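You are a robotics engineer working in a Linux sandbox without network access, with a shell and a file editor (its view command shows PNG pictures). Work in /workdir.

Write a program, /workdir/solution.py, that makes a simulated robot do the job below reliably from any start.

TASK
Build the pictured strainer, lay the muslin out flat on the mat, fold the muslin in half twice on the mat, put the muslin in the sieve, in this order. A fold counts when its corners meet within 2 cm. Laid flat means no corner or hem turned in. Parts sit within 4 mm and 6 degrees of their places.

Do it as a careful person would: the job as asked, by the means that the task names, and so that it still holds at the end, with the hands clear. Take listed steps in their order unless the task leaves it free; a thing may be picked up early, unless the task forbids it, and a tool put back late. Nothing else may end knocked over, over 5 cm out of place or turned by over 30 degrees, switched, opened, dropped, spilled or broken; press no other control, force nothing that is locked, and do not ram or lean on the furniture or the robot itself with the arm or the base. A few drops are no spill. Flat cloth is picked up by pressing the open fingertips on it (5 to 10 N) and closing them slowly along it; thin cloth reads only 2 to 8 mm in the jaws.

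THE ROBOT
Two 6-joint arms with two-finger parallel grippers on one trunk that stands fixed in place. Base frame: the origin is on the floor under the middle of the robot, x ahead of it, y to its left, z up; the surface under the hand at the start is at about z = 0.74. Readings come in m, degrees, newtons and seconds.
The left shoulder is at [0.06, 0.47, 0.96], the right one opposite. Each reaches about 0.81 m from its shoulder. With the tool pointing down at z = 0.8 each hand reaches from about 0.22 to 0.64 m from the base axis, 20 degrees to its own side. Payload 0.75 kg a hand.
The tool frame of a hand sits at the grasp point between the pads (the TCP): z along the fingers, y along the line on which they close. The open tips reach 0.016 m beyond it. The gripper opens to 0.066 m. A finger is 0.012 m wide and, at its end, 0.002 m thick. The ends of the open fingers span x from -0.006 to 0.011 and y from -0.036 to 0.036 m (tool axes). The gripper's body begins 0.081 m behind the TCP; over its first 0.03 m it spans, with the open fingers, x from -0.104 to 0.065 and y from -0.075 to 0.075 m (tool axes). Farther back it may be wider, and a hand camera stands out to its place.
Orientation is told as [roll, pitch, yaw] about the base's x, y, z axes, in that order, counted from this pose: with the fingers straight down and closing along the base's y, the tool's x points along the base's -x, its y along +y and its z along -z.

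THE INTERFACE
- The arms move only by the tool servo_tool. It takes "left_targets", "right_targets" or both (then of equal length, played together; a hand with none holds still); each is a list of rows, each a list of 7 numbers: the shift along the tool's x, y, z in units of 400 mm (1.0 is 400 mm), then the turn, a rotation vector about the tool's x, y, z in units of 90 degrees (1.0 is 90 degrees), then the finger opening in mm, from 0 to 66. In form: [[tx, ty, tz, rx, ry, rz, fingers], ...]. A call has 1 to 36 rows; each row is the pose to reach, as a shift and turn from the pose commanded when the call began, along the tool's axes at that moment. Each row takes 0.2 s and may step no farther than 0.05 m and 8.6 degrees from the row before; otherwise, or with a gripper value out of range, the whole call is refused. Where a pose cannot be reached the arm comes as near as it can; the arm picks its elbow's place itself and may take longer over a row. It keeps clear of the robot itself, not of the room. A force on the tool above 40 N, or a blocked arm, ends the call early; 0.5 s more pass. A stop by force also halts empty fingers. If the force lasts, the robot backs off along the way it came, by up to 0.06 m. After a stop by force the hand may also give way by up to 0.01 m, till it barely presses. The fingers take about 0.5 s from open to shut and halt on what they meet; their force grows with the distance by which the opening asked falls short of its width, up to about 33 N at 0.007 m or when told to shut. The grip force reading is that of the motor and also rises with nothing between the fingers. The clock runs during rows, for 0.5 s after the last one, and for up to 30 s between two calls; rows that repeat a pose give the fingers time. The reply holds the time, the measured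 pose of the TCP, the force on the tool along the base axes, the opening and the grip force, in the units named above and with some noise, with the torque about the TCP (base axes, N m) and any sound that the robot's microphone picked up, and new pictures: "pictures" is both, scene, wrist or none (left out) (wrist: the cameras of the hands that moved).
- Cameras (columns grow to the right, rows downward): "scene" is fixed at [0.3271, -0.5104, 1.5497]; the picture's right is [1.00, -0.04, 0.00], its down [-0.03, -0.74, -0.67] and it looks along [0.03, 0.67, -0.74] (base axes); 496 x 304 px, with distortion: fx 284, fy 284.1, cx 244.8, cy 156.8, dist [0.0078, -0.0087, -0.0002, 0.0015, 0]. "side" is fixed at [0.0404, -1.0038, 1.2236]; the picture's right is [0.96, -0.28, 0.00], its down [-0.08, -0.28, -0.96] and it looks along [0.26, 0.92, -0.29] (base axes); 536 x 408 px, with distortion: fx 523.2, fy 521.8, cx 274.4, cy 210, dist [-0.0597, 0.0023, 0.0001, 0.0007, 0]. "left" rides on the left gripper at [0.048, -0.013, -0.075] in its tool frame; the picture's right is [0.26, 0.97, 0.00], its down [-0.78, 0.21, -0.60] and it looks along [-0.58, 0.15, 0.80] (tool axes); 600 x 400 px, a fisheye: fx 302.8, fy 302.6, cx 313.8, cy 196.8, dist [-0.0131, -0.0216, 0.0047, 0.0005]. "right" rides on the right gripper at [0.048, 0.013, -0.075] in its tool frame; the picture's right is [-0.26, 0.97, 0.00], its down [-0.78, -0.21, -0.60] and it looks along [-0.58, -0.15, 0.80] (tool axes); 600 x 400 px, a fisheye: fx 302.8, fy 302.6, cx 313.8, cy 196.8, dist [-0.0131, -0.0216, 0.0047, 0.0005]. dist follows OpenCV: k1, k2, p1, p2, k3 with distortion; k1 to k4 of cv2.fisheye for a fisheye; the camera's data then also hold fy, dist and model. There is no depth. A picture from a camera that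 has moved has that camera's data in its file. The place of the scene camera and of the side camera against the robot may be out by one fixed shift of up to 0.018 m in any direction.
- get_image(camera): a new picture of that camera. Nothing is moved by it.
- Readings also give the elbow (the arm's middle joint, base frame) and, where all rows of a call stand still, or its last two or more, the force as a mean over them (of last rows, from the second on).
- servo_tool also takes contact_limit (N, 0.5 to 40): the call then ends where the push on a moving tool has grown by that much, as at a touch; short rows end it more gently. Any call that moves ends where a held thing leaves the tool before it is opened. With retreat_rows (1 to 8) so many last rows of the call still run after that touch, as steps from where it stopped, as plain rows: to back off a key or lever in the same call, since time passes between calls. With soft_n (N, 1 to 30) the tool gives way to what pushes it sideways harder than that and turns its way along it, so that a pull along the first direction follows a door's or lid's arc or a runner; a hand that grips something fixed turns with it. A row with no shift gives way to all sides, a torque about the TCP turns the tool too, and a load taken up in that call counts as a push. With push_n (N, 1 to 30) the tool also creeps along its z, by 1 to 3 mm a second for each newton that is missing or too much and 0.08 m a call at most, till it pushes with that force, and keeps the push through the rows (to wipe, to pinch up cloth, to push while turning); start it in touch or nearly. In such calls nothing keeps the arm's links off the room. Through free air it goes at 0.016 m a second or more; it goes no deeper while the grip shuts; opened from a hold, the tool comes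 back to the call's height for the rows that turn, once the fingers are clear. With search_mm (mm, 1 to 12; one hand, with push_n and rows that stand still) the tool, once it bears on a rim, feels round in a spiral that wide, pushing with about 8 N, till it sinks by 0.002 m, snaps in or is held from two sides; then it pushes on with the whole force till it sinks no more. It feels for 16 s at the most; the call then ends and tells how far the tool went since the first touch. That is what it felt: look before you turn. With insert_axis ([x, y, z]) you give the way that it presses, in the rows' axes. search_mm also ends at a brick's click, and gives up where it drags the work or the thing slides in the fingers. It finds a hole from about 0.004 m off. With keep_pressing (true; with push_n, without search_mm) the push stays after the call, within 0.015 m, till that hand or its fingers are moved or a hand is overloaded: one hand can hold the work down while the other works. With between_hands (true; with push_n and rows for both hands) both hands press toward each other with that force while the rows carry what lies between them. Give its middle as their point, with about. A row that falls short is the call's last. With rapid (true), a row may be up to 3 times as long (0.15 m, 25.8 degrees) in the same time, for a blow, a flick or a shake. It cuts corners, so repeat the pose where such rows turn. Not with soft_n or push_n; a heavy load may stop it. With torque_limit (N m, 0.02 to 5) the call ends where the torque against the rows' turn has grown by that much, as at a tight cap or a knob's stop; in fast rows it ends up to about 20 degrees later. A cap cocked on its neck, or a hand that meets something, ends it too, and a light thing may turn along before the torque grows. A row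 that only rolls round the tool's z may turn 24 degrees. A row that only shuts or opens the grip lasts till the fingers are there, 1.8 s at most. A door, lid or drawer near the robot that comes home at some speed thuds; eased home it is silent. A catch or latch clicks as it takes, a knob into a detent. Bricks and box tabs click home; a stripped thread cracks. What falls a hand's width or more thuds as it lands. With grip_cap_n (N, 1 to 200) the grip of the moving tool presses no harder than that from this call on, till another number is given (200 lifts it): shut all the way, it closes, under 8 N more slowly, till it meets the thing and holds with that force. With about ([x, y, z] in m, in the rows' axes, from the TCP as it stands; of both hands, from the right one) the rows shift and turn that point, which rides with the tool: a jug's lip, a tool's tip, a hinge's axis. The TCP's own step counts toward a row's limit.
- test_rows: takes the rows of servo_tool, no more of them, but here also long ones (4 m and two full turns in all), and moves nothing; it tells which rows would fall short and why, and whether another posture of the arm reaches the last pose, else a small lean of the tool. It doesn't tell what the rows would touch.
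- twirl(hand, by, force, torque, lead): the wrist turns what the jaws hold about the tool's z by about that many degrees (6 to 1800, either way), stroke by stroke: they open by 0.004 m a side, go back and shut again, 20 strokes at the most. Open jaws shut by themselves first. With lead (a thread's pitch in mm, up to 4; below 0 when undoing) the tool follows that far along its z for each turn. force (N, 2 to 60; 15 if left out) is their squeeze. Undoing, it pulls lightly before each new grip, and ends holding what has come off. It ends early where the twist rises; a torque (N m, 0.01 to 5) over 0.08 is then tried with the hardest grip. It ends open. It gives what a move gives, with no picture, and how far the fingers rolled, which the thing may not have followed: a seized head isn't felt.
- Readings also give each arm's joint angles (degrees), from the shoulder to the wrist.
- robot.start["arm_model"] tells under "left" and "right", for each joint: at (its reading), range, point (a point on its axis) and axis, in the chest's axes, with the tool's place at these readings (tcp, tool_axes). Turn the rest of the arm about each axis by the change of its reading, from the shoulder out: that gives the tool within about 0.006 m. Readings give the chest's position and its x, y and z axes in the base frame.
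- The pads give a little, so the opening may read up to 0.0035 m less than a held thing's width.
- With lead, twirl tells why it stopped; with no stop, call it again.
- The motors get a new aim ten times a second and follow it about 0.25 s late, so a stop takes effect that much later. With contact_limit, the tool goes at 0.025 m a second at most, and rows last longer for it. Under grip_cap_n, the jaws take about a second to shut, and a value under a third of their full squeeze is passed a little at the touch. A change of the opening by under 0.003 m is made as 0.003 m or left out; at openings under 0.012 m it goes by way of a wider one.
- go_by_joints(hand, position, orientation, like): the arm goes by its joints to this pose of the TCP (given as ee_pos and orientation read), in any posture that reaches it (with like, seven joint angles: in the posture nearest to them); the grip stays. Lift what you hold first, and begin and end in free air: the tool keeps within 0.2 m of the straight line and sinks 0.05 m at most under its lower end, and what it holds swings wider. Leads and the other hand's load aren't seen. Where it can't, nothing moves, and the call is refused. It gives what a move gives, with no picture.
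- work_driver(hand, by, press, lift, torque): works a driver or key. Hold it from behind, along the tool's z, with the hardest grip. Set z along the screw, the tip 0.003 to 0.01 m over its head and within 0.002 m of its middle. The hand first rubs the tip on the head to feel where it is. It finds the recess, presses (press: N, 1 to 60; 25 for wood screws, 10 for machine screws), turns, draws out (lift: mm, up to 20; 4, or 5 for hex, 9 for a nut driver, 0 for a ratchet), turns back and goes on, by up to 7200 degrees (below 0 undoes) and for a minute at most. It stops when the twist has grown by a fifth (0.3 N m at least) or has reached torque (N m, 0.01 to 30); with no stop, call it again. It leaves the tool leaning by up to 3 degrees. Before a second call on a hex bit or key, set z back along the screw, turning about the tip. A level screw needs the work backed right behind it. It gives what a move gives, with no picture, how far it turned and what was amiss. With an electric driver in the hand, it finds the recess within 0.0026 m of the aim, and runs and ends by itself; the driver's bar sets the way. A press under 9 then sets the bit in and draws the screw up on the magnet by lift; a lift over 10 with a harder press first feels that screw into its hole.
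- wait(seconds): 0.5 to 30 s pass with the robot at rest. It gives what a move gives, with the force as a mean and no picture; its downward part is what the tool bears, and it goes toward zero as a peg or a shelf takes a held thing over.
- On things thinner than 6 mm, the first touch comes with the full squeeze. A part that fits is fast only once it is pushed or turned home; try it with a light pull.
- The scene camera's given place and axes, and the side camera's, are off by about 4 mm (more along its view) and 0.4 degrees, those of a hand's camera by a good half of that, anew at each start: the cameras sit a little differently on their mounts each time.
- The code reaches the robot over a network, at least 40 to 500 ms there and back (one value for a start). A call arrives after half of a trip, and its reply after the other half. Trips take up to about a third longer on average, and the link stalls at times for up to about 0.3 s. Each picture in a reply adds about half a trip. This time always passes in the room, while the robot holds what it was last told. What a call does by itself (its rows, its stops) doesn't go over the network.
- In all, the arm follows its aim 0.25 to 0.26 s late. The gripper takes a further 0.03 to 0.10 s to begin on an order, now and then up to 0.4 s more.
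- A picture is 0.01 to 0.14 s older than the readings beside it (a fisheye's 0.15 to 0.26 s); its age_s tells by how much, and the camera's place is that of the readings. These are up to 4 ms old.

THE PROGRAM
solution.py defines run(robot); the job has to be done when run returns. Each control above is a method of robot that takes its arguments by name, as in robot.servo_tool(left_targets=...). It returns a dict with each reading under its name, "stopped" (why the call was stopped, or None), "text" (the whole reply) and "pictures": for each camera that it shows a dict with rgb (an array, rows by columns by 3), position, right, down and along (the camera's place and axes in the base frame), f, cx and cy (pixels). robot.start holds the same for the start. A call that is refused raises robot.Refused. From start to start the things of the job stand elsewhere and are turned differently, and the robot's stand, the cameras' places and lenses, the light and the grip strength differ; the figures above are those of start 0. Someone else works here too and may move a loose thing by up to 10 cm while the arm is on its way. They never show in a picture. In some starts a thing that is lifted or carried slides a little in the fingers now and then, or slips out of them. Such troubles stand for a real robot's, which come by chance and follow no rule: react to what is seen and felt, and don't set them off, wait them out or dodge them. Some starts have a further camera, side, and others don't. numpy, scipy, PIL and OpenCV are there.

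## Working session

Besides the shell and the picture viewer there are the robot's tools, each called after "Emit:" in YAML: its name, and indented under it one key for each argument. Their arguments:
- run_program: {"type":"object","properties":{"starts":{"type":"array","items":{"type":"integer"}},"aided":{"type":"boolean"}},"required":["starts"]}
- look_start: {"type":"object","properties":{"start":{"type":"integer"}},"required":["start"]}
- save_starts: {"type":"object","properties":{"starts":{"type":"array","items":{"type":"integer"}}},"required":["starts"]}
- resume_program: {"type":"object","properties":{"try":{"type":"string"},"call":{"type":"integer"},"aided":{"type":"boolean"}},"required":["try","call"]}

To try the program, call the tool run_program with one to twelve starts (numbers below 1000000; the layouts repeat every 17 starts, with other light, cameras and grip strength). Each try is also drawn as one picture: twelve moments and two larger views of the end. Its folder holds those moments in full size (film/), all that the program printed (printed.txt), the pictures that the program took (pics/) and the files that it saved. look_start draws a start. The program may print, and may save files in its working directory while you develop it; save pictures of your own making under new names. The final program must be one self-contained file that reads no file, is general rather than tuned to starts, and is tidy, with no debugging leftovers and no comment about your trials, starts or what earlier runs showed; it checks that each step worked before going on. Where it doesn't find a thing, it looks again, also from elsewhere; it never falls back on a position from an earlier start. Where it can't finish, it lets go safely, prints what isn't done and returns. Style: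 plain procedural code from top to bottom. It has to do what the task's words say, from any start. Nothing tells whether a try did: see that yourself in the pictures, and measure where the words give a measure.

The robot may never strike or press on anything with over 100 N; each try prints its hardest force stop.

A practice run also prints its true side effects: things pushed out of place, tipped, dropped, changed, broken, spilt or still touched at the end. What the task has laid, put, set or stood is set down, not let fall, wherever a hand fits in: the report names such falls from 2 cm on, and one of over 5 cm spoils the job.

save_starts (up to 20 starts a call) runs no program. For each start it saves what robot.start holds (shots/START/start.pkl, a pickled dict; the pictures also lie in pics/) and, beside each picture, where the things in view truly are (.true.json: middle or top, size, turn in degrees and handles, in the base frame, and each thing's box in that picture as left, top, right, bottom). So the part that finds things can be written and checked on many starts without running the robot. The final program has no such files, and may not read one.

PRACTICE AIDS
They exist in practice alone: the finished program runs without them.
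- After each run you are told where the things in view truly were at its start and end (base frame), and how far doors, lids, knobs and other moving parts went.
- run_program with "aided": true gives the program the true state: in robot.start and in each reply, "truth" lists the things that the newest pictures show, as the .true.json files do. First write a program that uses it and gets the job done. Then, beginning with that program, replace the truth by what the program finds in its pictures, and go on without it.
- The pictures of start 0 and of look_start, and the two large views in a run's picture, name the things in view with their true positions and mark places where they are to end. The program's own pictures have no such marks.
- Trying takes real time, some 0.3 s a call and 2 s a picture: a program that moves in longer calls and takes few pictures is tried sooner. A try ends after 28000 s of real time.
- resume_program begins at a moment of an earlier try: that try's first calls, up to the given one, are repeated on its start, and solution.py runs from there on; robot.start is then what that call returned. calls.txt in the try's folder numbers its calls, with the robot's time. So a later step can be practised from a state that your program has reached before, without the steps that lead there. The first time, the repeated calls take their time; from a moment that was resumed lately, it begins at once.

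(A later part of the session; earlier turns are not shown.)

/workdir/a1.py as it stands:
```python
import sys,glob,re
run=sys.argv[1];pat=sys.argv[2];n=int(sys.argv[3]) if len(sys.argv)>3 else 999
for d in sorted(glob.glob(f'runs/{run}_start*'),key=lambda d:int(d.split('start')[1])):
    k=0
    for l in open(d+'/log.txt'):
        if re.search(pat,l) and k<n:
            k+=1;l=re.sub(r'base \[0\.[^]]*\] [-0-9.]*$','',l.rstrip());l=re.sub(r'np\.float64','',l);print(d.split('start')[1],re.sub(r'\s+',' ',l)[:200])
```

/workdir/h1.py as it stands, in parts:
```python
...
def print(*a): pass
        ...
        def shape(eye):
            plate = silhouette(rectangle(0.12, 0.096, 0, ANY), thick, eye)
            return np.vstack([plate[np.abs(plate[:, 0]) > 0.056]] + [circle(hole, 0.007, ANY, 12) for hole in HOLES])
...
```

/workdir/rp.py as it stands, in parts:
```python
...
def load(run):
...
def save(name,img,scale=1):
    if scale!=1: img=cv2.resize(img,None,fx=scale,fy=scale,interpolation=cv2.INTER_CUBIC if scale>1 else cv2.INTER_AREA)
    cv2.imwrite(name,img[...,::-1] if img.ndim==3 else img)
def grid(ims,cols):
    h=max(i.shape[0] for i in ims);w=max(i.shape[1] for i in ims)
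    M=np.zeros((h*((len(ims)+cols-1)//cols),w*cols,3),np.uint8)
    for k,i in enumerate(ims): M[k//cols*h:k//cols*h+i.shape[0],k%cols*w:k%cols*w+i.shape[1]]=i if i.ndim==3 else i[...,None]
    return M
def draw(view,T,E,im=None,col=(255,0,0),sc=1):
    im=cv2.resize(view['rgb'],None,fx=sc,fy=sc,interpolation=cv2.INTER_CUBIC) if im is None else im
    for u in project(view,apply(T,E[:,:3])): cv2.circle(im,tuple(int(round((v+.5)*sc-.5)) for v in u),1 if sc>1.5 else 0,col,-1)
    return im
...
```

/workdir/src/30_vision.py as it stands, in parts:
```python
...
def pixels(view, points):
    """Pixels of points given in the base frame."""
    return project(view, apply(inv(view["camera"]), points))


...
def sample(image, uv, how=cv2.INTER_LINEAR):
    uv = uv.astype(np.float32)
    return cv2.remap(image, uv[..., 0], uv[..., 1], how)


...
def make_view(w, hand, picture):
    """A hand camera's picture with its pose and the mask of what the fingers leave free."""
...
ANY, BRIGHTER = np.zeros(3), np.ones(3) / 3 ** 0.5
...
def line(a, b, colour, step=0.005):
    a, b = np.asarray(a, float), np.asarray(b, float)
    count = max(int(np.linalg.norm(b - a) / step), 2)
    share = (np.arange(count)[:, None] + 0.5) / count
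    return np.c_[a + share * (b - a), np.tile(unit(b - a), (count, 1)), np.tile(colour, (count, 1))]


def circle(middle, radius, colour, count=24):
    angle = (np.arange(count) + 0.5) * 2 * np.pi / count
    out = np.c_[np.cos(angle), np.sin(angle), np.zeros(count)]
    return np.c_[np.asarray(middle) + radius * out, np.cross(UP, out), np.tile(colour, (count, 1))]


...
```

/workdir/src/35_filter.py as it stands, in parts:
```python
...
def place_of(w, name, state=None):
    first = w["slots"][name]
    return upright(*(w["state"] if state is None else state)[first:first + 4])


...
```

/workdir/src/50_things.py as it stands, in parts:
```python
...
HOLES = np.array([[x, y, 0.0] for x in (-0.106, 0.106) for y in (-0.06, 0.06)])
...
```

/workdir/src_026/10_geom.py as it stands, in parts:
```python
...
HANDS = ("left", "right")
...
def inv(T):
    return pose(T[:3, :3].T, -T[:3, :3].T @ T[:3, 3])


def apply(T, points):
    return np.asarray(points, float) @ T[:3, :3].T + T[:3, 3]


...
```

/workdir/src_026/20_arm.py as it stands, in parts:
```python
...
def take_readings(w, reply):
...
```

View /workdir/v/a.png

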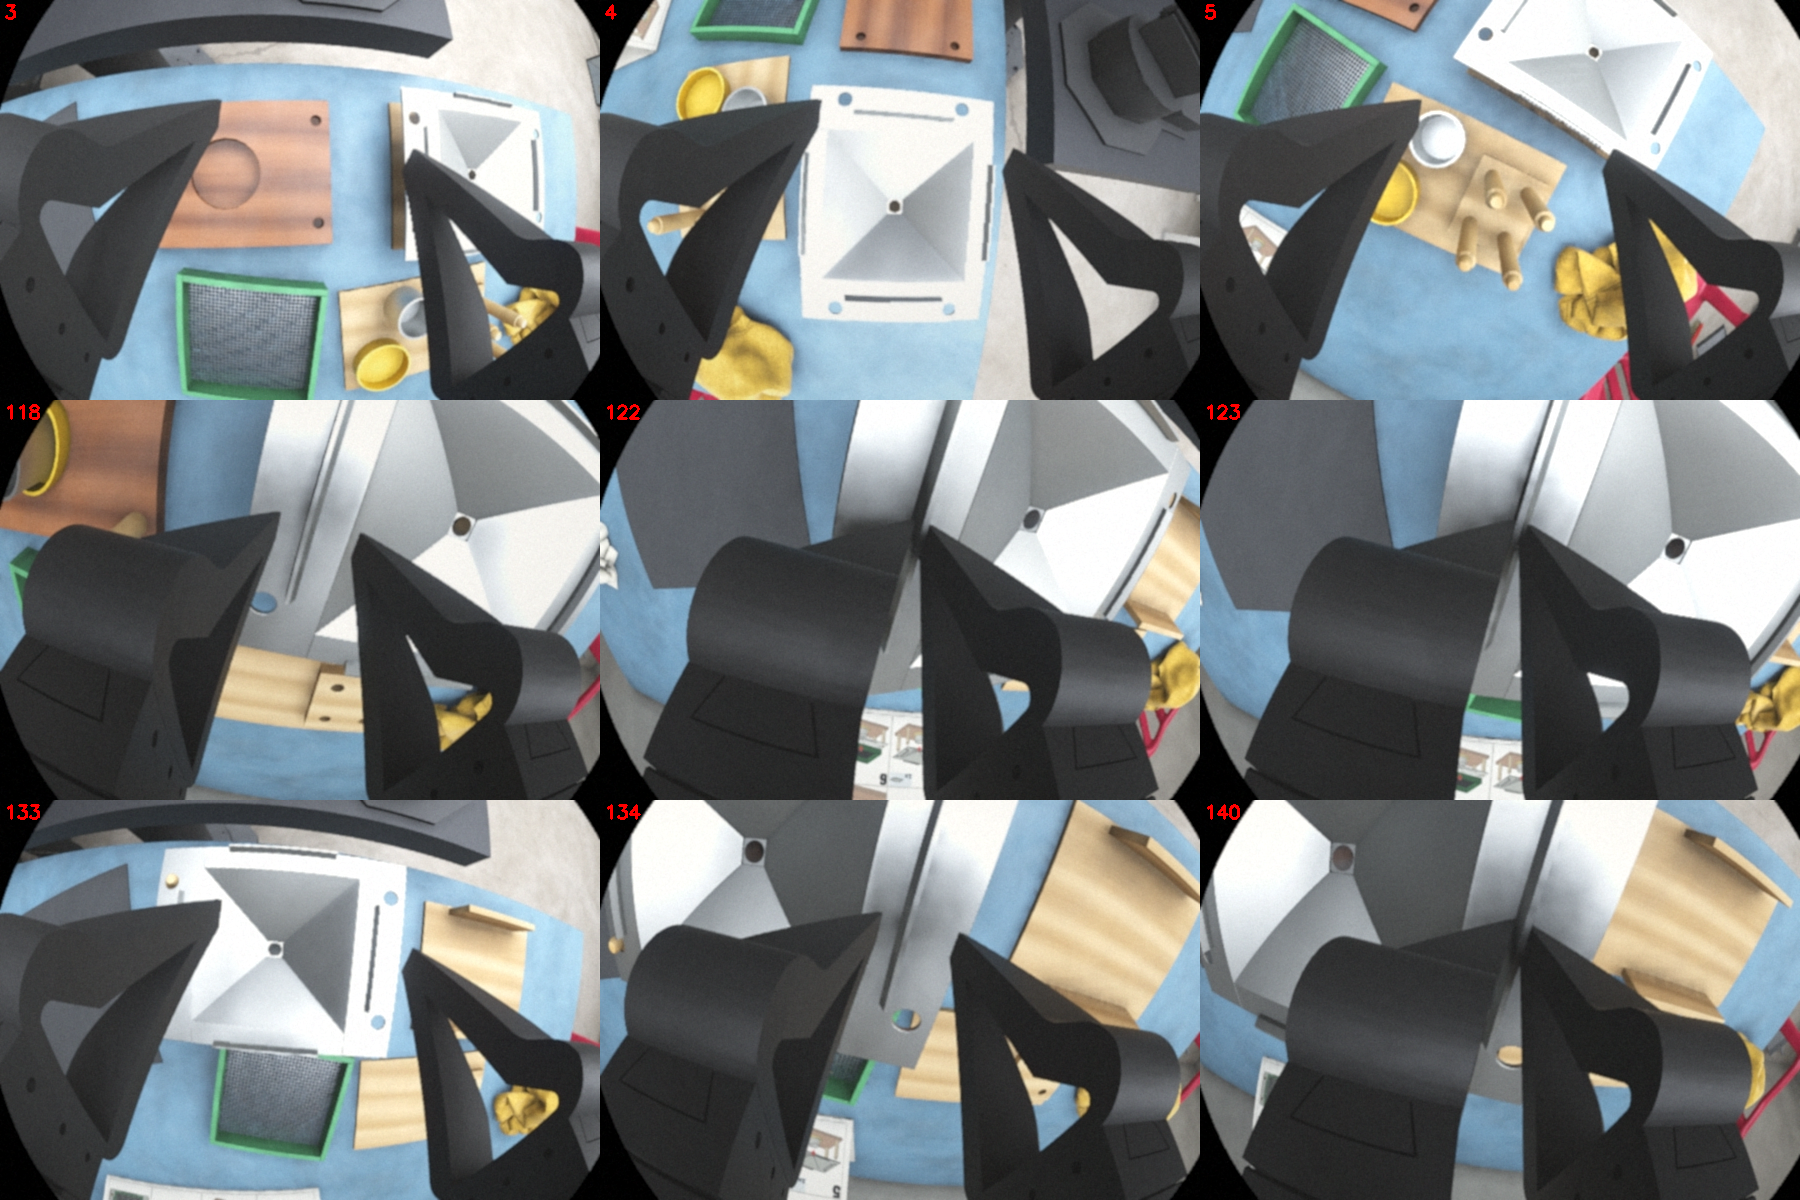

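```bash
cd /workdir && python3 a1.py 028 'stopped|GIVEUP|TIGHT|Error' | cut -c1-120; echo; python3 a1.py 028 'PART' | awk '{printf "%s:%s%s ", $1, ($4=="PART"?$5:$4=="]"?"":$6), ""} END{print ""}' | fold -w 220 | head -20
```

```text
0 [209 581.8] GIVEUP the hopper does not sit in its place
2 [117 302.0] stopped: stopped in row 5 (left hand): the held thing left the tool; the commanded pose is now the measure
2 [145 428.0] GIVEUP cannot find the hopper again
2 [177 553.4] GIVEUP cannot find the sieve again
2  except GiveUp as e: print("GIVEUP", e); w["gave"] = w.get("gave", 0) + 1; assert w["gave"] < 2
2 AssertionError
3 [ 71 274.6] GIVEUP no way to grip the can
3 [211 637.3] GIVEUP the hopper does not sit in its place
3  except GiveUp as e: print("GIVEUP", e); w["gave"] = w.get("gave", 0) + 1; assert w["gave"] < 2
3 AssertionError
5 [116 324.5] stopped: stopped in row 5 (left hand): the held thing left the tool; the commanded pose is now the measure
5 [128 358.2] stopped: stopped in row 5 (left hand): the held thing left the tool; the commanded pose is now the measure
5 [156 443.4] stopped: stopped in row 9 (left hand): the held thing left the tool; the commanded pose is now the measure
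5 [166 467.6] stopped: stopped in row 5 (left hand): the held thing left the tool; the commanded pose is now the measure
5 [194 594.4] GIVEUP cannot find the hopper again
5 [225 720.5] GIVEUP cannot find the sieve again
5  except GiveUp as e: print("GIVEUP", e); w["gave"] = w.get("gave", 0) + 1; assert w["gave"] < 2
5 AssertionError
7 [109 347.6] GIVEUP cannot find the post 2 again
7 [130 395.0] stopped: stopped in row 5 (left hand): the held thing left the tool; the commanded pose is now the measure
7 [165 533.9] GIVEUP cannot find the hopper again
7  except GiveUp as e: print("GIVEUP", e); w["gave"] = w.get("gave", 0) + 1; assert w["gave"] < 2
7 AssertionError
8 [110 337.3] stopped: stopped in row 10 (left hand): the held thing left the tool; the commanded pose is now the measur
8 [119 363.2] stopped: stopped in row 9 (left hand): the held thing left the tool; the commanded pose is now the measure
8 [154 454.8] GIVEUP the hopper does not sit in its place
10 [121 316.2] stopped: stopped in row 5 (left hand): the held thing left the tool; the commanded pose is now the measur
10 [149 444.5] GIVEUP cannot find the hopper again
10 [181 570.7] GIVEUP cannot find the sieve again
10  except GiveUp as e: print("GIVEUP", e); w["gave"] = w.get("gave", 0) + 1; assert w["gave"] < 2
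10 AssertionError
11 [119 336.8] stopped: stopped in row 10 (left hand): the held thing left the tool; the commanded pose is now the measu
11 [182 486.3] stopped: stopped in row 6 (left hand): the held thing left the tool; the commanded pose is now the measur
11 [194 519.6] GIVEUP the hopper does not sit in its place
13 [126 341.9] stopped: stopped in row 5 (left hand): the held thing left the tool; the commanded pose is now the measur
13 [136 373.8] stopped: stopped in row 5 (left hand): the held thing left the tool; the commanded pose is now the measur
13 [161 461.2] stopped: stopped in row 5 (left hand): the held thing left the tool; the commanded pose is now the measur
13 [197 611.1] stopped: stopped in row 5 (left hand): the held thing left the tool; the commanded pose is now the measur
13 [225 741.5] GIVEUP cannot find the hopper again
13 [258 872.4] GIVEUP cannot find the sieve again
13  except GiveUp as e: print("GIVEUP", e); w["gave"] = w.get("gave", 0) + 1; assert w["gave"] < 2
13 AssertionError
14 [ 92 310.9] GIVEUP cannot find the post 2 again
14 [127 390.4] stopped: stopped in row 5 (left hand): the held thing left the tool; the commanded pose is now the measur
14 [136 411.2] stopped: stopped in row 6 (left hand): the held thing left the tool; the commanded pose is now the measur
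14 [147 439.1] stopped: stopped in row 5 (left hand): the held thing left the tool; the commanded pose is now the measur
14 [155 458.5] stopped: stopped in row 6 (left hand): the held thing left the tool; the commanded pose is now the measur
14 [165 481.1] stopped: stopped in row 5 (left hand): the held thing left the tool; the commanded pose is now the measur
14 [169 491.3] GIVEUP the hopper does not sit in its place
14  except GiveUp as e: print("GIVEUP", e); w["gave"] = w.get("gave", 0) + 1; assert w["gave"] < 2
14 AssertionError
15 [ 25 143.5] stopped: stopped in row 9 (left hand): the held thing left the tool; the commanded pose is now the measur
15 [ 50 245.1] GIVEUP the dish does not sit in its place
15 [158 482.5] stopped: stopped in row 5 (left hand): the held thing left the tool; the commanded pose is now the measur
15 [179 541.6] stopped: stopped in row 6 (left hand): the held thing left the tool; the commanded pose is now the measur
15 [207 663.3] GIVEUP cannot find the hopper again
15  except GiveUp as e: print("GIVEUP", e); w["gave"] = w.get("gave", 0) + 1; assert w["gave"] < 2
15 AssertionError
16 [118 323.7] stopped: stopped in row 6 (left hand): the held thing left the tool; the commanded pose is now the measur
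16 [146 449.3] GIVEUP cannot find the hopper again
16 [174 566.7] GIVEUP cannot find the sieve again
16  except GiveUp as e: print("GIVEUP", e); w["gave"] = w.get("gave", 0) + 1; assert w["gave"] < 2
16 AssertionError

0:dish 0:can 0:post 0:post 0:post 0:post 0:hopper 0:hopper 0:hopper 0:hopper 0:hopper 0:sieve 0:sieve 0:sieve 2:dish 2:can 2:post 2:post 2:post 2:post 2:hopper 2:sieve 3:dish 3:can 3:can 3:post 3:post 3:post 3:post 3:hop
per 3:hopper 3:hopper 3:hopper 3:hopper 5:dish 5:can 5:post 5:post 5:post 5:post 5:post 5:hopper 5:hopper 5:hopper 5:hopper 5:sieve 7:dish 7:can 7:post 7:post 7:post 7:post 7:hopper 8:dish 8:can 8:post 8:post 8:post 8:po
st 8:post 8:hopper 8:hopper 8:hopper 8:hopper 8:hopper 8:sieve 10:dish 10:can 10:post 10:post 10:post 10:post 10:post 10:hopper 10:sieve 11:dish 11:can 11:post 11:post 11:post 11:post 11:post 11:hopper 11:hopper 11:hoppe
r 11:hopper 11:hopper 11:sieve 13:dish 13:can 13:can 13:can 13:post 13:post 13:post 13:post 13:hopper 13:hopper 13:hopper 13:hopper 13:hopper 13:sieve 14:dish 14:can 14:post 14:post 14:post 14:post 14:hopper 14:hopper 14
:hopper 14:hopper 14:hopper 15:dish 15:dish 15:dish 15:dish 15:dish 15:can 15:can 15:can 15:post 15:post 15:post 15:post 15:hopper 15:hopper 16:dish 16:can 16:post 16:post 16:post 16:post 16:hopper 16:sieve 
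```

```bash
cd /workdir && show(){ awk "/$2/{f=1} f" runs/028_start$1/log.txt | grep -v "^\[.*observe" | sed -E 's/base \[0\.[^]]*\] [-0-9.]*$//; s/ +/ /g' | cut -c1-150 | head -$3; }; echo == 15; show 15 'PART dish' 36; echo == 7;  grep -n "PART" runs/028_start7/log.txt | cut -c1-80; echo == 14; grep -n PART runs/028_start14/log.txt | cut -c1-80
```

```text
== 15
[ 20 131.2] PART dish -89.0 [ 0. -0. -0.] [ 0.002 -0.0375 0.007 ]
[ 22 137.4] at grasp [-0.76 -0.1849 -0.4824] [-2.4 0.1 -0.7]
[ 23 138.6] gripped 0.0024 20.8
[ 25 143.5] stopped: stopped in row 9 (left hand): the held thing left the tool; the commanded pose is now the measured one
[ 25 143.5] in hand dish 12 0.23 [ 0. 0. 0.012 0. -0.2269 0. ] [ 0.3 -0.1 13.3 0.8 0.2 -0.2] 0.0
[ 29 153.0] locate dish 4 0 [0. 0. 0.772 0. ]
[ 30 159.0] locate dish 6 122 [ 0.5611 0.477 0.7665 -0. ]
[ 30 159.0] PART dish -89.0 [ 0. -0. -30.] [0.0205 0.0315 0.007 ]
[ 34 174.8] locate dish 3 0 [0. 0. 0.7665 0. ]
[ 35 180.7] locate dish 4 147 [0.5606 0.4782 0.7685 0. ]
[ 35 180.7] PART dish -89.0 [ 0. -0. -30.] [0.0205 0.0315 0.007 ]
[ 39 196.3] locate dish 3 0 [0. 0. 0.7685 0. ]
[ 40 202.3] locate dish 4 128 [0.5602 0.4783 0.7684 0. ]
[ 40 202.3] PART dish -89.0 [ 0. -0. -30.] [0.0205 0.0315 0.007 ]
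[ 44 217.8] locate dish 3 0 [0. 0. 0.7684 0. ]
[ 45 223.6] locate dish 4 154 [0.5605 0.4786 0.7688 0. ]
[ 45 223.6] PART dish -89.0 [ 0. -0. -30.] [0.0205 0.0315 0.007 ]
[ 49 239.2] locate dish 3 0 [0. 0. 0.7688 0. ]
[ 50 245.1] locate dish 4 139 [0.5604 0.4781 0.7691 0. ]
[ 50 245.1] GIVEUP the dish does not sit in its place
[ 50 245.1] checkpoint can
[ 50 245.1] PART can -89.0 [ 0. -0. 30.] [ 0.015 -0.0219 -0.003 ]
[ 52 252.4] at grasp [0.8504 0.3007 0.027 ] [2.6 0.6 0.1]
[ 53 253.6] gripped 0.0027 20.8
[ 55 258.9] true can over in base [-54. 131. 101.] yaw -0.052 tilt 0 believed [-55.1 130.4 101.2] tilt 0.1 
[ 55 258.9] in hand can 26 0.72 [ 0. 0. 0.012 0. -0.2269 0. ] [ 0.5 -0.6 -1. 0.4 0.7 -0.3] 0.0027
[ 55 258.9] true can measured in base [-54. 131. 101.] yaw -0.052 tilt 0 believed [-53.6 131.7 102.2] tilt 0.7 
[ 56 262.1] in hand can 33 0.92 [0. 0. 0. 0. 0. 0.] [ 0.1 -0.4 -1. 0.4 -0.4 -0.1] 0.0027
[ 56 262.1] true can near in base [-54. 129. 25.] yaw -0.07 tilt 1 believed [-53.6 131.8 26.6] tilt 0.6 
[ 57 264.0] at entry [-0.2647 0.2016 0.4244] [-0.4 -0.2 -0.4]
[ 58 265.8] lowered -1 [ 0.4236 0.167 -1.4309] [ 0.2 -0.5 -1.1]
[ 59 267.4] lowered -3 [ 0.3117 0.1546 -3.4842] [-0.4 -1.1 -1.5]
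[ 62 270.9] off seat can [ 1.8247 0.2577 -5.3705] -89.1359
[ 62 270.9] true can set in base [-56. 129. 10.] yaw -0.07 tilt 0 believed [-56. 130.4 11.6] tilt 0.0 
[ 62 270.9] PART can -89.0 [ 0. -0. -30.] [-0.0115 -0.0239 -0.003 ]
[ 65 278.6] at grasp [ 0.6355 -0.2556 0.7157] [ 0.4 -0.2 -0.6]
== 7
57:[ 17  80.2] PART dish -87.0 [ 0. -0. -0.] [ 0.002  -0.0375  0.007 ]
76:[ 30 109.0] PART can -86.0 [ 0. -0. 30.] [ 0.015  -0.0219 -0.003 ]
95:[ 47 142.2] PART post 1 -86.0 [  0.  -0. -47.] [ 0.002  -0.0022 -0.011 ]
114:[ 60 172.4] PART post 3 -86.0 [ 0. -0. 27.] [ 0.0027  0.0013 -0.011 ]
133:[ 75 205.6] PART post 2 -86.0 [ 0. -0. 71.] [ 0.001   0.0028 -0.011 ]
169:[109 347.6] PART post 4 -86.0 [ 0. -0.  7.] [ 0.003   0.0003 -0.011 ]
188:[125 383.5] PART hopper 0.0 [ 0. -0.  3.] [-0.0925 -0.002   0.0158]
== 14
55:[ 16  78.8] PART dish -92.0 [  0.  -0. -30.] [0.0205 0.0315 0.007 ]
74:[ 30 108.5] PART can -92.0 [ 0. -0. 30.] [ 0.015  -0.0219 -0.003 ]
92:[ 42 133.2] PART post 3 -92.0 [  0.  -0. -49.] [ 0.002  -0.0023 -0.011 ]
111:[ 59 168.9] PART post 2 -92.0 [ 0. -0.  8.] [ 0.003   0.0004 -0.011 ]
147:[ 92 310.9] PART post 1 -92.0 [ 0. -0. 87.] [ 0.0002  0.003  -0.011 ]
166:[106 344.6] PART post 4 -92.0 [ 0. -0. 22.] [ 0.0028  0.0011 -0.011 ]
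185:[121 377.4] PART hopper 0.0 [ 0. -0. -1.] [ 0.0925 -0.002   0.0158]
192:[131 400.2] PART hopper 0.0 [ 0. -0. -2.] [ 0.0925 -0.002   0.0158]
200:[142 426.0] PART hopper 0.0 [ 0. -0. -2.] [ 0.0925 -0.002   0.0158]
207:[151 449.4] PART hopper 0.0 [ 0. -0. -3.] [ 0.0925 -0.002   0.0158]
214:[160 468.6] PART hopper 0.0 [ 0. -0. -3.] [ 0.0925 -0.002   0.0158]
```

```bash
cd /workdir && cat > sh.sh <<'EOF'
#!/bin/bash
# sh.sh RUN START from-regex n [keep observe]
awk "/$3/{f=1} f" runs/$1_start$2/log.txt | grep -v "${5:-^\[.*observe}" | sed -E 's/base \[0\.[^]]*\] [-0-9.]*$//; s/ +/ /g; s/\[0\. 0\. 0\. 0\. 0\. 0\.\]//' | cut -c1-160 | head -$4
EOF
chmod +x sh.sh; echo == 7; ./sh.sh 028 7 'PART post 2' 20; echo == 14; ./sh.sh 028 14 'PART post 2' 20; echo; python3 a1.py 028 'true (post|can|dish).* set' | sed -E 's/\[ *[0-9]+ +[0-9.]+\] true //; s/ set in base//; s/yaw [-0-9.]+//; s/tilt 0.0//' | cut -c1-80 | paste - - | column -t -s$'\t' | cut -c1-170
```

```text
== 7
[ 75 205.6] PART post 2 -86.0 [ 0. -0. 71.] [ 0.001 0.0028 -0.011 ]
[ 78 214.4] at grasp [-0.9464 -0.2631 0.6025] [-3.8 -2.5 -1. ]
[ 79 215.7] gripped 0.0163 29.1
[ 81 222.5] true post 2 over in base [103.9 62.4 98. ] yaw 0.052 tilt 1 believed [106.6 62.3 97.5] tilt 0.4 
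[ 81 222.5] in hand post 2 42 0.81  [-1.5 2.1 2.9 0.8 -0.9 0.2] 0.0163
[ 81 222.5] true post 2 measured in base [103.9 62.4 98. ] yaw 0.052 tilt 1 believed [103.3 61.5 94.6] tilt 1.5 
[ 82 224.5] in hand post 2 41 0.8 [ 0. 0. 0. 0. -0.1047 0. ] [-0.2 0.1 0.2 -0. -0.4 0.1] 0.0163
[ 82 224.5] true post 2 near in base [107.1 59.6 73. ] yaw 0.052 tilt 0 believed [105.4 59.5 69.8] tilt 0.7 
[ 87 233.2] at entry [-0.0759 0.1183 -0.0476] [ 1.1 -0.7 0.6]
[ 88 235.5] lowered 4 [ 1.5152 -0.7901 7.2591] [ 0.3 -0.8 6.1]
[ 89 237.8] lowered -3 [ 5.5733 -3.3648 4.211 ] [-0.3 -0.7 13.1]
[ 96 254.1] locate post 2 4 0 [0. 0. 0.8603 0. ]
[ 97 261.2] locate post 2 4 0 [0. 0. 0.8603 0. ]
[ 98 267.2] locate post 2 4 0 [0. 0. 0.8603 0. ]
[ 99 274.1] locate post 2 4 0 [0. 0. 0.8603 0. ]
[100 280.8] locate post 2 4 0 [0. 0. 0.8603 0. ]
[101 286.9] locate post 2 4 0 [0. 0. 0.8603 0. ]
[102 294.2] locate post 2 4 0 [0. 0. 0.8603 0. ]
[103 299.9] locate post 2 4 0 [0. 0. 0.8603 0. ]
[104 307.9] locate post 2 4 0 [0. 0. 0.8603 0. ]
== 14
[ 59 168.9] PART post 2 -92.0 [ 0. -0. 8.] [ 0.003 0.0004 -0.011 ]
[ 61 176.2] at grasp [-0.1602 1.0808 -0.3074] [1.3 1. 0.1]
[ 62 177.3] gripped 0.0164 33.3
[ 64 183.8] true post 2 over in base [-108.4 -61.4 137. ] yaw -0.052 tilt 1 believed [-108.1 -60.3 137.2] tilt 0.1 
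[ 64 183.8] in hand post 2 46 0.92  [ 0.9 1.3 -4.3 1. 0.6 0.2] 0.0163
[ 64 183.8] true post 2 measured in base [-108.4 -61.4 137. ] yaw -0.052 tilt 1 believed [-108.8 -62.3 141.5] tilt 1.3 
[ 65 186.3] in hand post 2 47 1.0  [-0.7 0.4 -1.5 0.2 0.5 0.1] 0.0163
[ 65 186.3] true post 2 near in base [-105.3 -59.6 66. ] yaw -0.035 tilt 1 believed [-105.6 -61.5 71.9] tilt 0.6 
[ 70 194.6] at entry [-0.0712 0.2189 0.6386] [-0.7 -0.6 7.3]
[ 71 196.8] lowered 4 [3.2914 0.0241 7.1467] [-1. 0.9 14. ]
[ 72 199.0] lowered -3 [ 1.6882 -0.0226 -0.8708] [-1.3 -0.1 13.1]
[ 79 216.7] locate post 2 5 0 [0. 0. 0.8552 0. ]
[ 80 223.0] locate post 2 5 0 [0. 0. 0.8552 0. ]
[ 81 229.9] locate post 2 5 0 [0. 0. 0.8552 0. ]
[ 82 237.6] locate post 2 5 0 [0. 0. 0.8552 0. ]
[ 83 243.6] locate post 2 4 0 [0. 0. 0.8552 0. ]
[ 84 250.1] locate post 2 5 0 [0. 0. 0.8552 0. ]
[ 85 257.4] locate post 2 5 0 [0. 0. 0.8552 0. ]
[ 86 262.9] locate post 2 4 0 [0. 0. 0.8552 0. ]
[ 87 271.1] locate post 2 4 0 [0. 0. 0.8552 0. ]
bash: column: command not found
```

```bash
cd /workdir && cat > b1.py <<'EOF'
import sys,glob,re,numpy as np
run=sys.argv[1]
def vec(s): return np.array([float(x) for x in s.split()])
for d in sorted(glob.glob(f'runs/{run}_start*'),key=lambda d:int(d.split('start')[1])):
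    out=[];cur=None
    for l in open(d+'/log.txt'):
        m=re.search(r'PART (\w+ ?\d?) (\S+) \[(.*?)\]',l)
        if m and 'post' in m[1] or m and len(sys.argv)>2 and sys.argv[2] in m[1]: cur=[d.split('start')[1],m[1],'yaw%4d'%vec(m[3])[2],'lean%2d'%np.linalg.norm(vec(m[3])[:2])];out.append(cur)
        elif m: cur=None
        if cur is None: continue
        m=re.search(r'true \w+ ?\d? (over|near|set) in base \[(.*?)\].*tilt (\d+) believed \[(.*?)\] tilt (\S+)',l)
        if m:
            e=vec(m[4])-vec(m[2]);cur.append('%s %s t%s/%s'%(m[1][0],','.join('%.0f'%x if i==2 else '%.1f'%x for i,x in enumerate(e)),m[3],m[5]))
        m=re.search(r'lowered (-?\d+) \[(.*?)\] \[(.*?)\]',l)
        if m: v=vec(m[2]);cur.append('L%.0f/%.0f/%.0fN'%(np.linalg.norm(v[:2]),v[2],vec(m[3])[2]))
    for c in out:
        if len(sys.argv)<3 or sys.argv[2] in c[1]: print(' '.join(c)[:220])
EOF
python3 b1.py 028
```

```text
0 post 2 yaw  59 lean 0 o 3.0,-1.0,-0 t0/0.2 n 0.2,0.7,-13 t0/2.0 L0/4/-0N L0/-3/0N s 0.1,-0.5,-1 t0/0.0
0 post 1 yaw   3 lean 0 o 0.6,1.3,0 t1/0.2 n 0.0,-0.3,1 t0/0.2 L1/5/-2N L3/1/14N s 0.4,0.6,1 t0/0.0
0 post 4 yaw  92 lean 0 o 0.6,-1.1,-1 t0/0.2 n 1.8,-0.6,-0 t0/0.9 L1/5/-0N L2/-1/8N s 1.5,-0.4,0 t0/0.0
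0 post 3 yaw   1 lean 0 o 1.4,2.3,1 t0/0.2 n 0.6,0.6,1 t0/0.1 L1/6/-0N L1/1/8N s 0.5,0.9,3 t0/0.0
2 post 3 yaw -43 lean 0 o 0.3,0.3,0 t0/0.1 n -0.4,-0.6,1 t0/0.1 L1/4/0N L4/0/8N s -0.4,-0.6,1 t0/0.0
2 post 2 yaw  21 lean 0 o -1.0,-0.7,-0 t1/0.1 n -0.6,0.1,-0 t0/0.2 L0/5/-1N L1/-1/9N s -0.8,-0.8,0 t0/0.0
2 post 1 yaw  92 lean 0 o 0.0,0.1,-1 t1/0.5 n 0.6,-0.4,-0 t1/0.1 L4/11/8N n 0.7,-0.5,2 t4/2.5 L3/12/7N n -0.3,-1.2,3 t5/2.2 L1/5/-2N L3/3/7N s 0.9,0.1,1 t0/0.0
2 post 4 yaw  36 lean 0 o 0.6,0.6,1 t1/0.1 n -0.8,0.0,-3 t0/1.6 L1/4/-0N L1/-3/3N s -0.8,0.0,1 t0/0.0
3 post 4 yaw  61 lean 0 o 0.0,-2.4,1 t1/0.3 n 1.2,-1.6,0 t1/0.1 L1/4/-2N L2/0/13N s 0.7,-0.9,1 t0/0.0
3 post 1 yaw  22 lean 0 o 0.7,0.1,1 t0/0.3 n -0.8,0.9,1 t0/0.4 L0/4/-1N L4/1/13N s -0.6,0.7,4 t0/0.0
3 post 2 yaw  89 lean 0 o 0.4,-2.1,-2 t1/0.0 n 1.1,-1.4,-1 t1/1.2 L1/5/-1N L2/-1/5N s 2.2,-0.4,1 t0/0.0
3 post 3 yaw   7 lean 0 o 1.0,1.0,2 t1/0.3 n -0.1,1.0,1 t0/0.6 L1/5/-0N L3/1/9N s 0.1,0.1,1 t0/0.0
5 post 1 yaw  55 lean 0 o 0.6,-1.4,-0 t1/0.2 n 0.5,2.9,-3 t1/0.4 L2/7/7N L2/-2/-1N s 0.2,1.7,-4 t0/0.0
5 post 2 yaw  25 lean 0 o 0.3,1.4,-0 t0/0.3 n 0.0,0.5,1 t0/0.3 L1/4/-0N L4/1/15N s 0.5,0.3,2 t0/0.0
5 post 4 yaw  70 lean 0 o 2.3,-1.9,-1 t1/0.7 n -0.8,0.9,-15 t1/0.2 L0/5/0N L1/-3/-0N s -1.3,1.0,-6 t0/0.0
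5 post 4 yaw -13 lean 0 o 0.8,0.2,-5 t2/0.8 n -0.1,0.4,1 t0/0.3 L1/6/-1N L3/1/10N s 0.2,0.2,2 t0/0.0
5 post 3 yaw  22 lean 6 o -0.9,1.0,1 t2/0.6 n -0.2,0.6,1 t1/0.8 L1/5/-0N L3/1/9N s -0.8,-0.2,2 t0/0.0
7 post 1 yaw -47 lean 0 o -0.8,-0.3,-0 t1/0.2 n -0.5,-1.5,1 t0/0.3 L2/4/-0N L5/0/8N s 0.0,-1.3,0 t0/0.0
7 post 3 yaw  27 lean 0 o 0.1,-1.7,0 t2/0.3 n -0.6,0.5,1 t0/0.3 L1/4/0N L4/0/7N s -0.4,0.8,1 t0/0.0
7 post 2 yaw  71 lean 0 o 2.7,-0.1,-0 t1/0.4 n -1.7,-0.1,-3 t0/0.7 L2/7/6N L7/4/13N
7 post 4 yaw   7 lean 0 o 0.8,-0.5,-0 t2/0.1 n 1.1,0.9,1 t0/0.3 L1/4/0N L3/1/7N s 0.7,0.6,2 t0/0.0
8 post 3 yaw -42 lean 0
8 post 3 yaw -42 lean 0 o -3.0,1.0,-0 t1/0.2 n -1.0,-0.3,2 t0/0.6 L0/4/0N L6/2/12N s -1.1,-0.2,3 t0/0.0
8 post 1 yaw   5 lean 0 o -1.1,1.6,0 t0/0.2 n -0.6,0.0,-1 t0/1.3 L2/4/-2N L1/-1/11N s -0.3,-0.7,1 t0/0.0
8 post 2 yaw -44 lean 7 o -1.7,-0.9,3 t1/0.8 n -0.5,1.5,2 t0/1.0 L1/4/0N L3/2/7N s -0.2,0.6,1 t0/0.0
8 post 4 yaw   3 lean 0 o -0.4,0.9,1 t0/0.7 n -0.4,0.9,0 t0/0.0 L0/4/-1N L1/-0/7N s -0.3,0.6,2 t0/0.0
10 post 1 yaw  55 lean 0 o 0.4,0.6,1 t1/0.4 n 2.5,-0.6,2 t0/0.3 L1/4/-0N L4/1/11N s -0.6,0.3,-4 t0/0.0
10 post 1 yaw -68 lean 0 o 0.3,-0.7,-3 t1/0.1 n 0.2,-0.6,-6 t2/0.2 L1/5/1N L1/-3/-1N s 0.1,0.4,1 t0/0.0
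10 post 4 yaw   9 lean 0 o -0.2,0.2,2 t1/0.3 n -0.1,-0.3,2 t0/0.3 L0/5/0N L4/1/12N s 0.3,0.4,2 t0/0.0
10 post 2 yaw  70 lean 0 o 1.3,1.2,1 t0/0.2 n 2.5,-0.2,1 t0/0.4 L1/4/-1N L4/1/8N s 2.8,0.1,4 t0/0.0
10 post 3 yaw -11 lean 0 o 0.7,0.3,1 t1/0.5 n 0.3,1.1,1 t0/0.3 L1/4/-0N L3/1/8N s 0.5,0.4,2 t0/0.0
11 post 2 yaw  60 lean 0 o 0.1,0.5,0 t0/0.2 n 1.2,1.6,1 t1/1.1 L4/10/12N n -0.1,1.4,-2 t5/4.8 L0/4/0N L0/-2/2N s 1.5,-0.1,1 t0/0.0
11 post 1 yaw   4 lean 0 o 0.8,-1.1,1 t1/0.3 n 0.3,-1.3,1 t0/0.2 L1/4/-1N L6/1/14N s -0.4,-0.8,2 t0/0.0
11 post 3 yaw -45 lean 7 o 0.3,-0.3,1 t0/0.4 n -0.2,-0.7,1 t0/0.2 L0/4/0N L4/1/8N s -0.1,-0.5,1 t0/0.0
11 post 4 yaw   2 lean 0
11 post 4 yaw  20 lean 0 o 0.6,-2.1,2 t1/0.7 n -0.2,-1.3,1 t0/0.1 L7/12/15N n -0.6,-1.2,1 t4/3.6 L0/4/-0N L3/1/10N s -0.6,-0.4,2 t0/0.0
13 post 1 yaw  56 lean 0 o 2.8,-0.9,1 t1/0.4 n 1.2,0.5,-2 t1/0.9 L0/4/-1N L0/-2/2N s 2.3,-0.4,2 t0/0.0
13 post 4 yaw  26 lean 0 o -0.2,0.1,2 t1/0.6 n 0.0,-0.2,1 t0/0.1 L0/4/-2N L4/0/12N s 0.3,-0.9,2 t0/0.0
13 post 2 yaw  71 lean 0 o 1.5,-0.4,1 t1/0.2 n 1.8,0.3,1 t0/0.1 L1/5/0N L2/1/0N s 1.4,0.1,2 t0/0.0
13 post 3 yaw   6 lean 0 o -0.2,-2.2,1 t1/0.5 n 0.2,0.2,2 t0/0.0 L0/4/-1N L5/1/10N s -0.7,-0.5,2 t0/0.0
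14 post 3 yaw -49 lean 0 o -0.2,-0.3,0 t0/0.1 n -0.2,-0.4,0 t0/0.3 L0/5/-1N L3/0/10N s 0.2,0.1,0 t0/0.0
14 post 2 yaw   8 lean 0 o 0.3,1.1,0 t1/0.1 n -0.3,-1.9,6 t1/0.6 L3/7/14N L2/-1/13N
14 post 1 yaw  87 lean 0 o -0.2,-0.5,0 t0/0.2 n -0.2,-1.3,-10 t1/0.5 L1/5/-0N L1/-1/-2N s 0.8,0.0,0 t0/0.0
14 post 4 yaw  22 lean 0 o 1.0,-0.8,1 t1/0.3 n -0.9,-0.9,3 t1/0.5 L1/3/-1N L4/3/10N s -0.4,-0.7,2 t0/0.0
15 post 1 yaw  56 lean 0 o 0.1,-0.1,0 t1/0.1 n 2.1,-0.4,0 t0/0.2 L5/10/13N n 2.3,0.2,1 t2/2.4 L0/4/-1N L3/0/9N s 1.6,-0.1,2 t0/0.0
15 post 4 yaw   9 lean 0 o 1.2,-0.4,1 t1/0.1 n 0.0,-0.8,2 t0/0.1 L1/4/-1N L6/-0/11N s -0.1,-0.7,1 t0/0.0
15 post 2 yaw  71 lean 0 o -0.3,-0.6,0 t0/0.0 n 1.7,-0.3,2 t0/0.1 L1/5/-1N L2/1/5N s 1.7,-0.4,3 t0/0.0
15 post 3 yaw  41 lean 0 o 1.6,-2.8,0 t1/0.6 n -0.3,-0.3,1 t0/0.1 L0/4/-2N L3/0/11N s 0.1,0.0,3 t0/0.0
16 post 1 yaw  54 lean 0 o 1.5,0.4,-1 t1/0.4 n 2.0,-0.8,2 t0/0.8 L1/4/-1N L3/2/10N s 1.2,-0.6,2 t0/0.0
16 post 4 yaw  24 lean 0 o 1.7,-0.5,0 t1/0.2 n -0.4,-0.9,1 t0/0.1 L0/5/-0N L6/1/14N s 0.6,-0.3,2 t0/0.0
16 post 2 yaw  69 lean 0 o 0.8,0.3,-1 t1/0.1 n 2.3,-0.6,0 t0/0.0 L1/5/-1N L2/1/2N s 1.6,-0.6,2 t0/0.0
16 post 3 yaw  21 lean 0 o 2.4,-0.7,-3 t1/0.4 n 0.1,0.4,1 t0/0.1 L1/5/-1N L3/1/13N s 0.1,-0.1,2 t0/0.0
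```

```bash
cd /workdir && cat >> rp.py <<'EOF'
def world_at(run,call,ck=None):
    """w with the filter of the last checkpoint at or before the call (or the given one), and the views taken up to it"""
    s,L=load(run); cks=sorted(glob.glob(run+'/ck_*.pkl')); f=[c for c in cks if int(c[-7:-4])<=(call if ck is None else ck)][-1]
    w=pickle.load(open(f,'rb')); w['quiet']=True; views={}
    for k,(n,a,r) in enumerate(L[:call+1]):
        if 'refused' in r: continue
        if 'left_ee_pos' in r: take_readings(w,r)
        for h in HANDS:
            if h in r.get('pictures',{}): views[k,h]=make_view(w,h,r['pictures'][h]); views[k,h]['truth']=r.get('truth')
    return w,views,L
EOF
python3 - <<'EOF'
from rp import *
ims=[]
for st,k in ((0,4),(2,4),(0,5)):
    w,V,L=world_at(f'runs/028_start{st}',20)
    v=V[k,'left'];T=place_of(w,'hopper');print(T[:3,3], apply(inv(T),v['camera'][:3,3]))
    g=np.stack(np.meshgrid(np.arange(-.11,.11,.0004),np.arange(-.13,.13,.0004)),-1)[...,::-1]
    P=apply(T,np.dstack([g,np.zeros(g.shape[:2])]));im=sample(v['rgb'],pixels(v,P),cv2.INTER_CUBIC)
    im=np.ascontiguousarray((255*(im/255.)**2.5).astype(np.uint8))
    for x in np.arange(-.12,.121,.02):
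        for y in np.arange(-.1,.101,.02): cv2.circle(im,(int(round((y+.11)/.0004)),int(round((x+.13)/.0004))),1,(255,0,0),-1)
    ims.append(im)
save('v/a.png',grid(ims,3))
EOF
```

```text
[0.3316 0.6584 0.8085] [-0.0192 -0.0301  0.2937]
[0.3419 0.6928 0.8085] [-0.0576 -0.0216  0.2905]
[0.3316 0.6584 0.8085] [-0.0615 -0.1371  0.2873]
```

View /workdir/v/a.png

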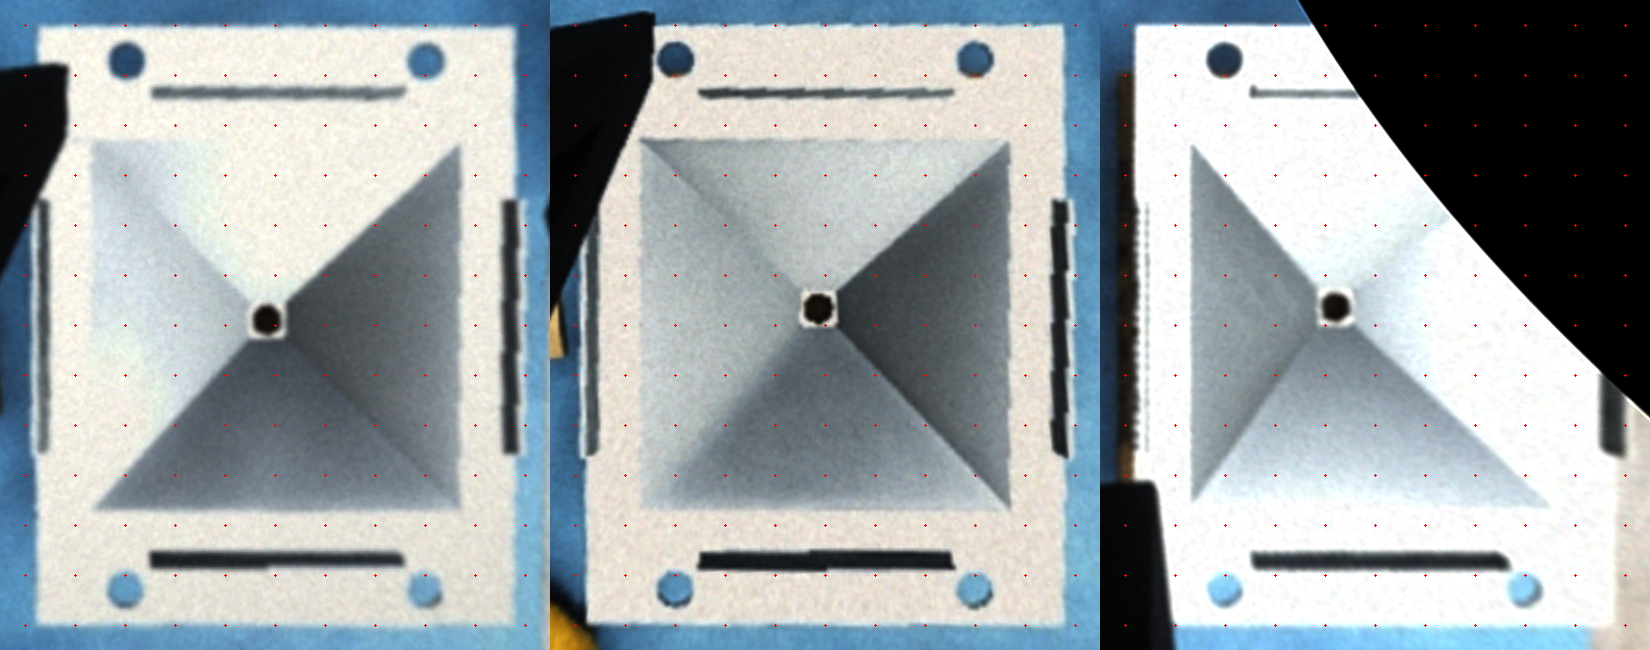

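```bash
cd /workdir && python3 - <<'EOF'
from rp import *
ims=[]
for st,k in ((0,118),(2,112),(3,None)):
    run=f'runs/028_start{st}'
    if k is None: k=[int(l[1:4]) for l in open(run+'/log.txt') if 'PART hopper' in l][0]
    w,V,L=world_at(run,k+1,k)
    v=V[max(V)];T=place_of(w,'hopper')
    C=apply(inv(T),v['camera'][:3,3]);print(C);s=np.sign(C[0])
    im=cv2.resize(v['rgb'],None,fx=3,fy=3,interpolation=cv2.INTER_CUBIC)
    Tc=inv(v['camera'])@T
    for x,z,c in((.09,0,(255,0,0)),(.09,.008,(0,255,0)),(.095,.008,(0,0,255)),(.12,0,(255,0,255)),(.074,0,(255,0,255))):
        im=draw(v,Tc,line([s*x,-.05,z],[s*x,.05,z],ANY,.008),im,c,3)
    for h in HOLES: im=draw(v,Tc,circle(h,.007,ANY,12),im,(255,0,0),3)
    ims.append(im[:750,600:1200])
save('v/a.png',grid(ims,3))
EOF
```

```text
[-0.1045  0.0402  0.1227]
[-0.1066  0.047   0.1226]
[-0.1044  0.0448  0.1205]
```

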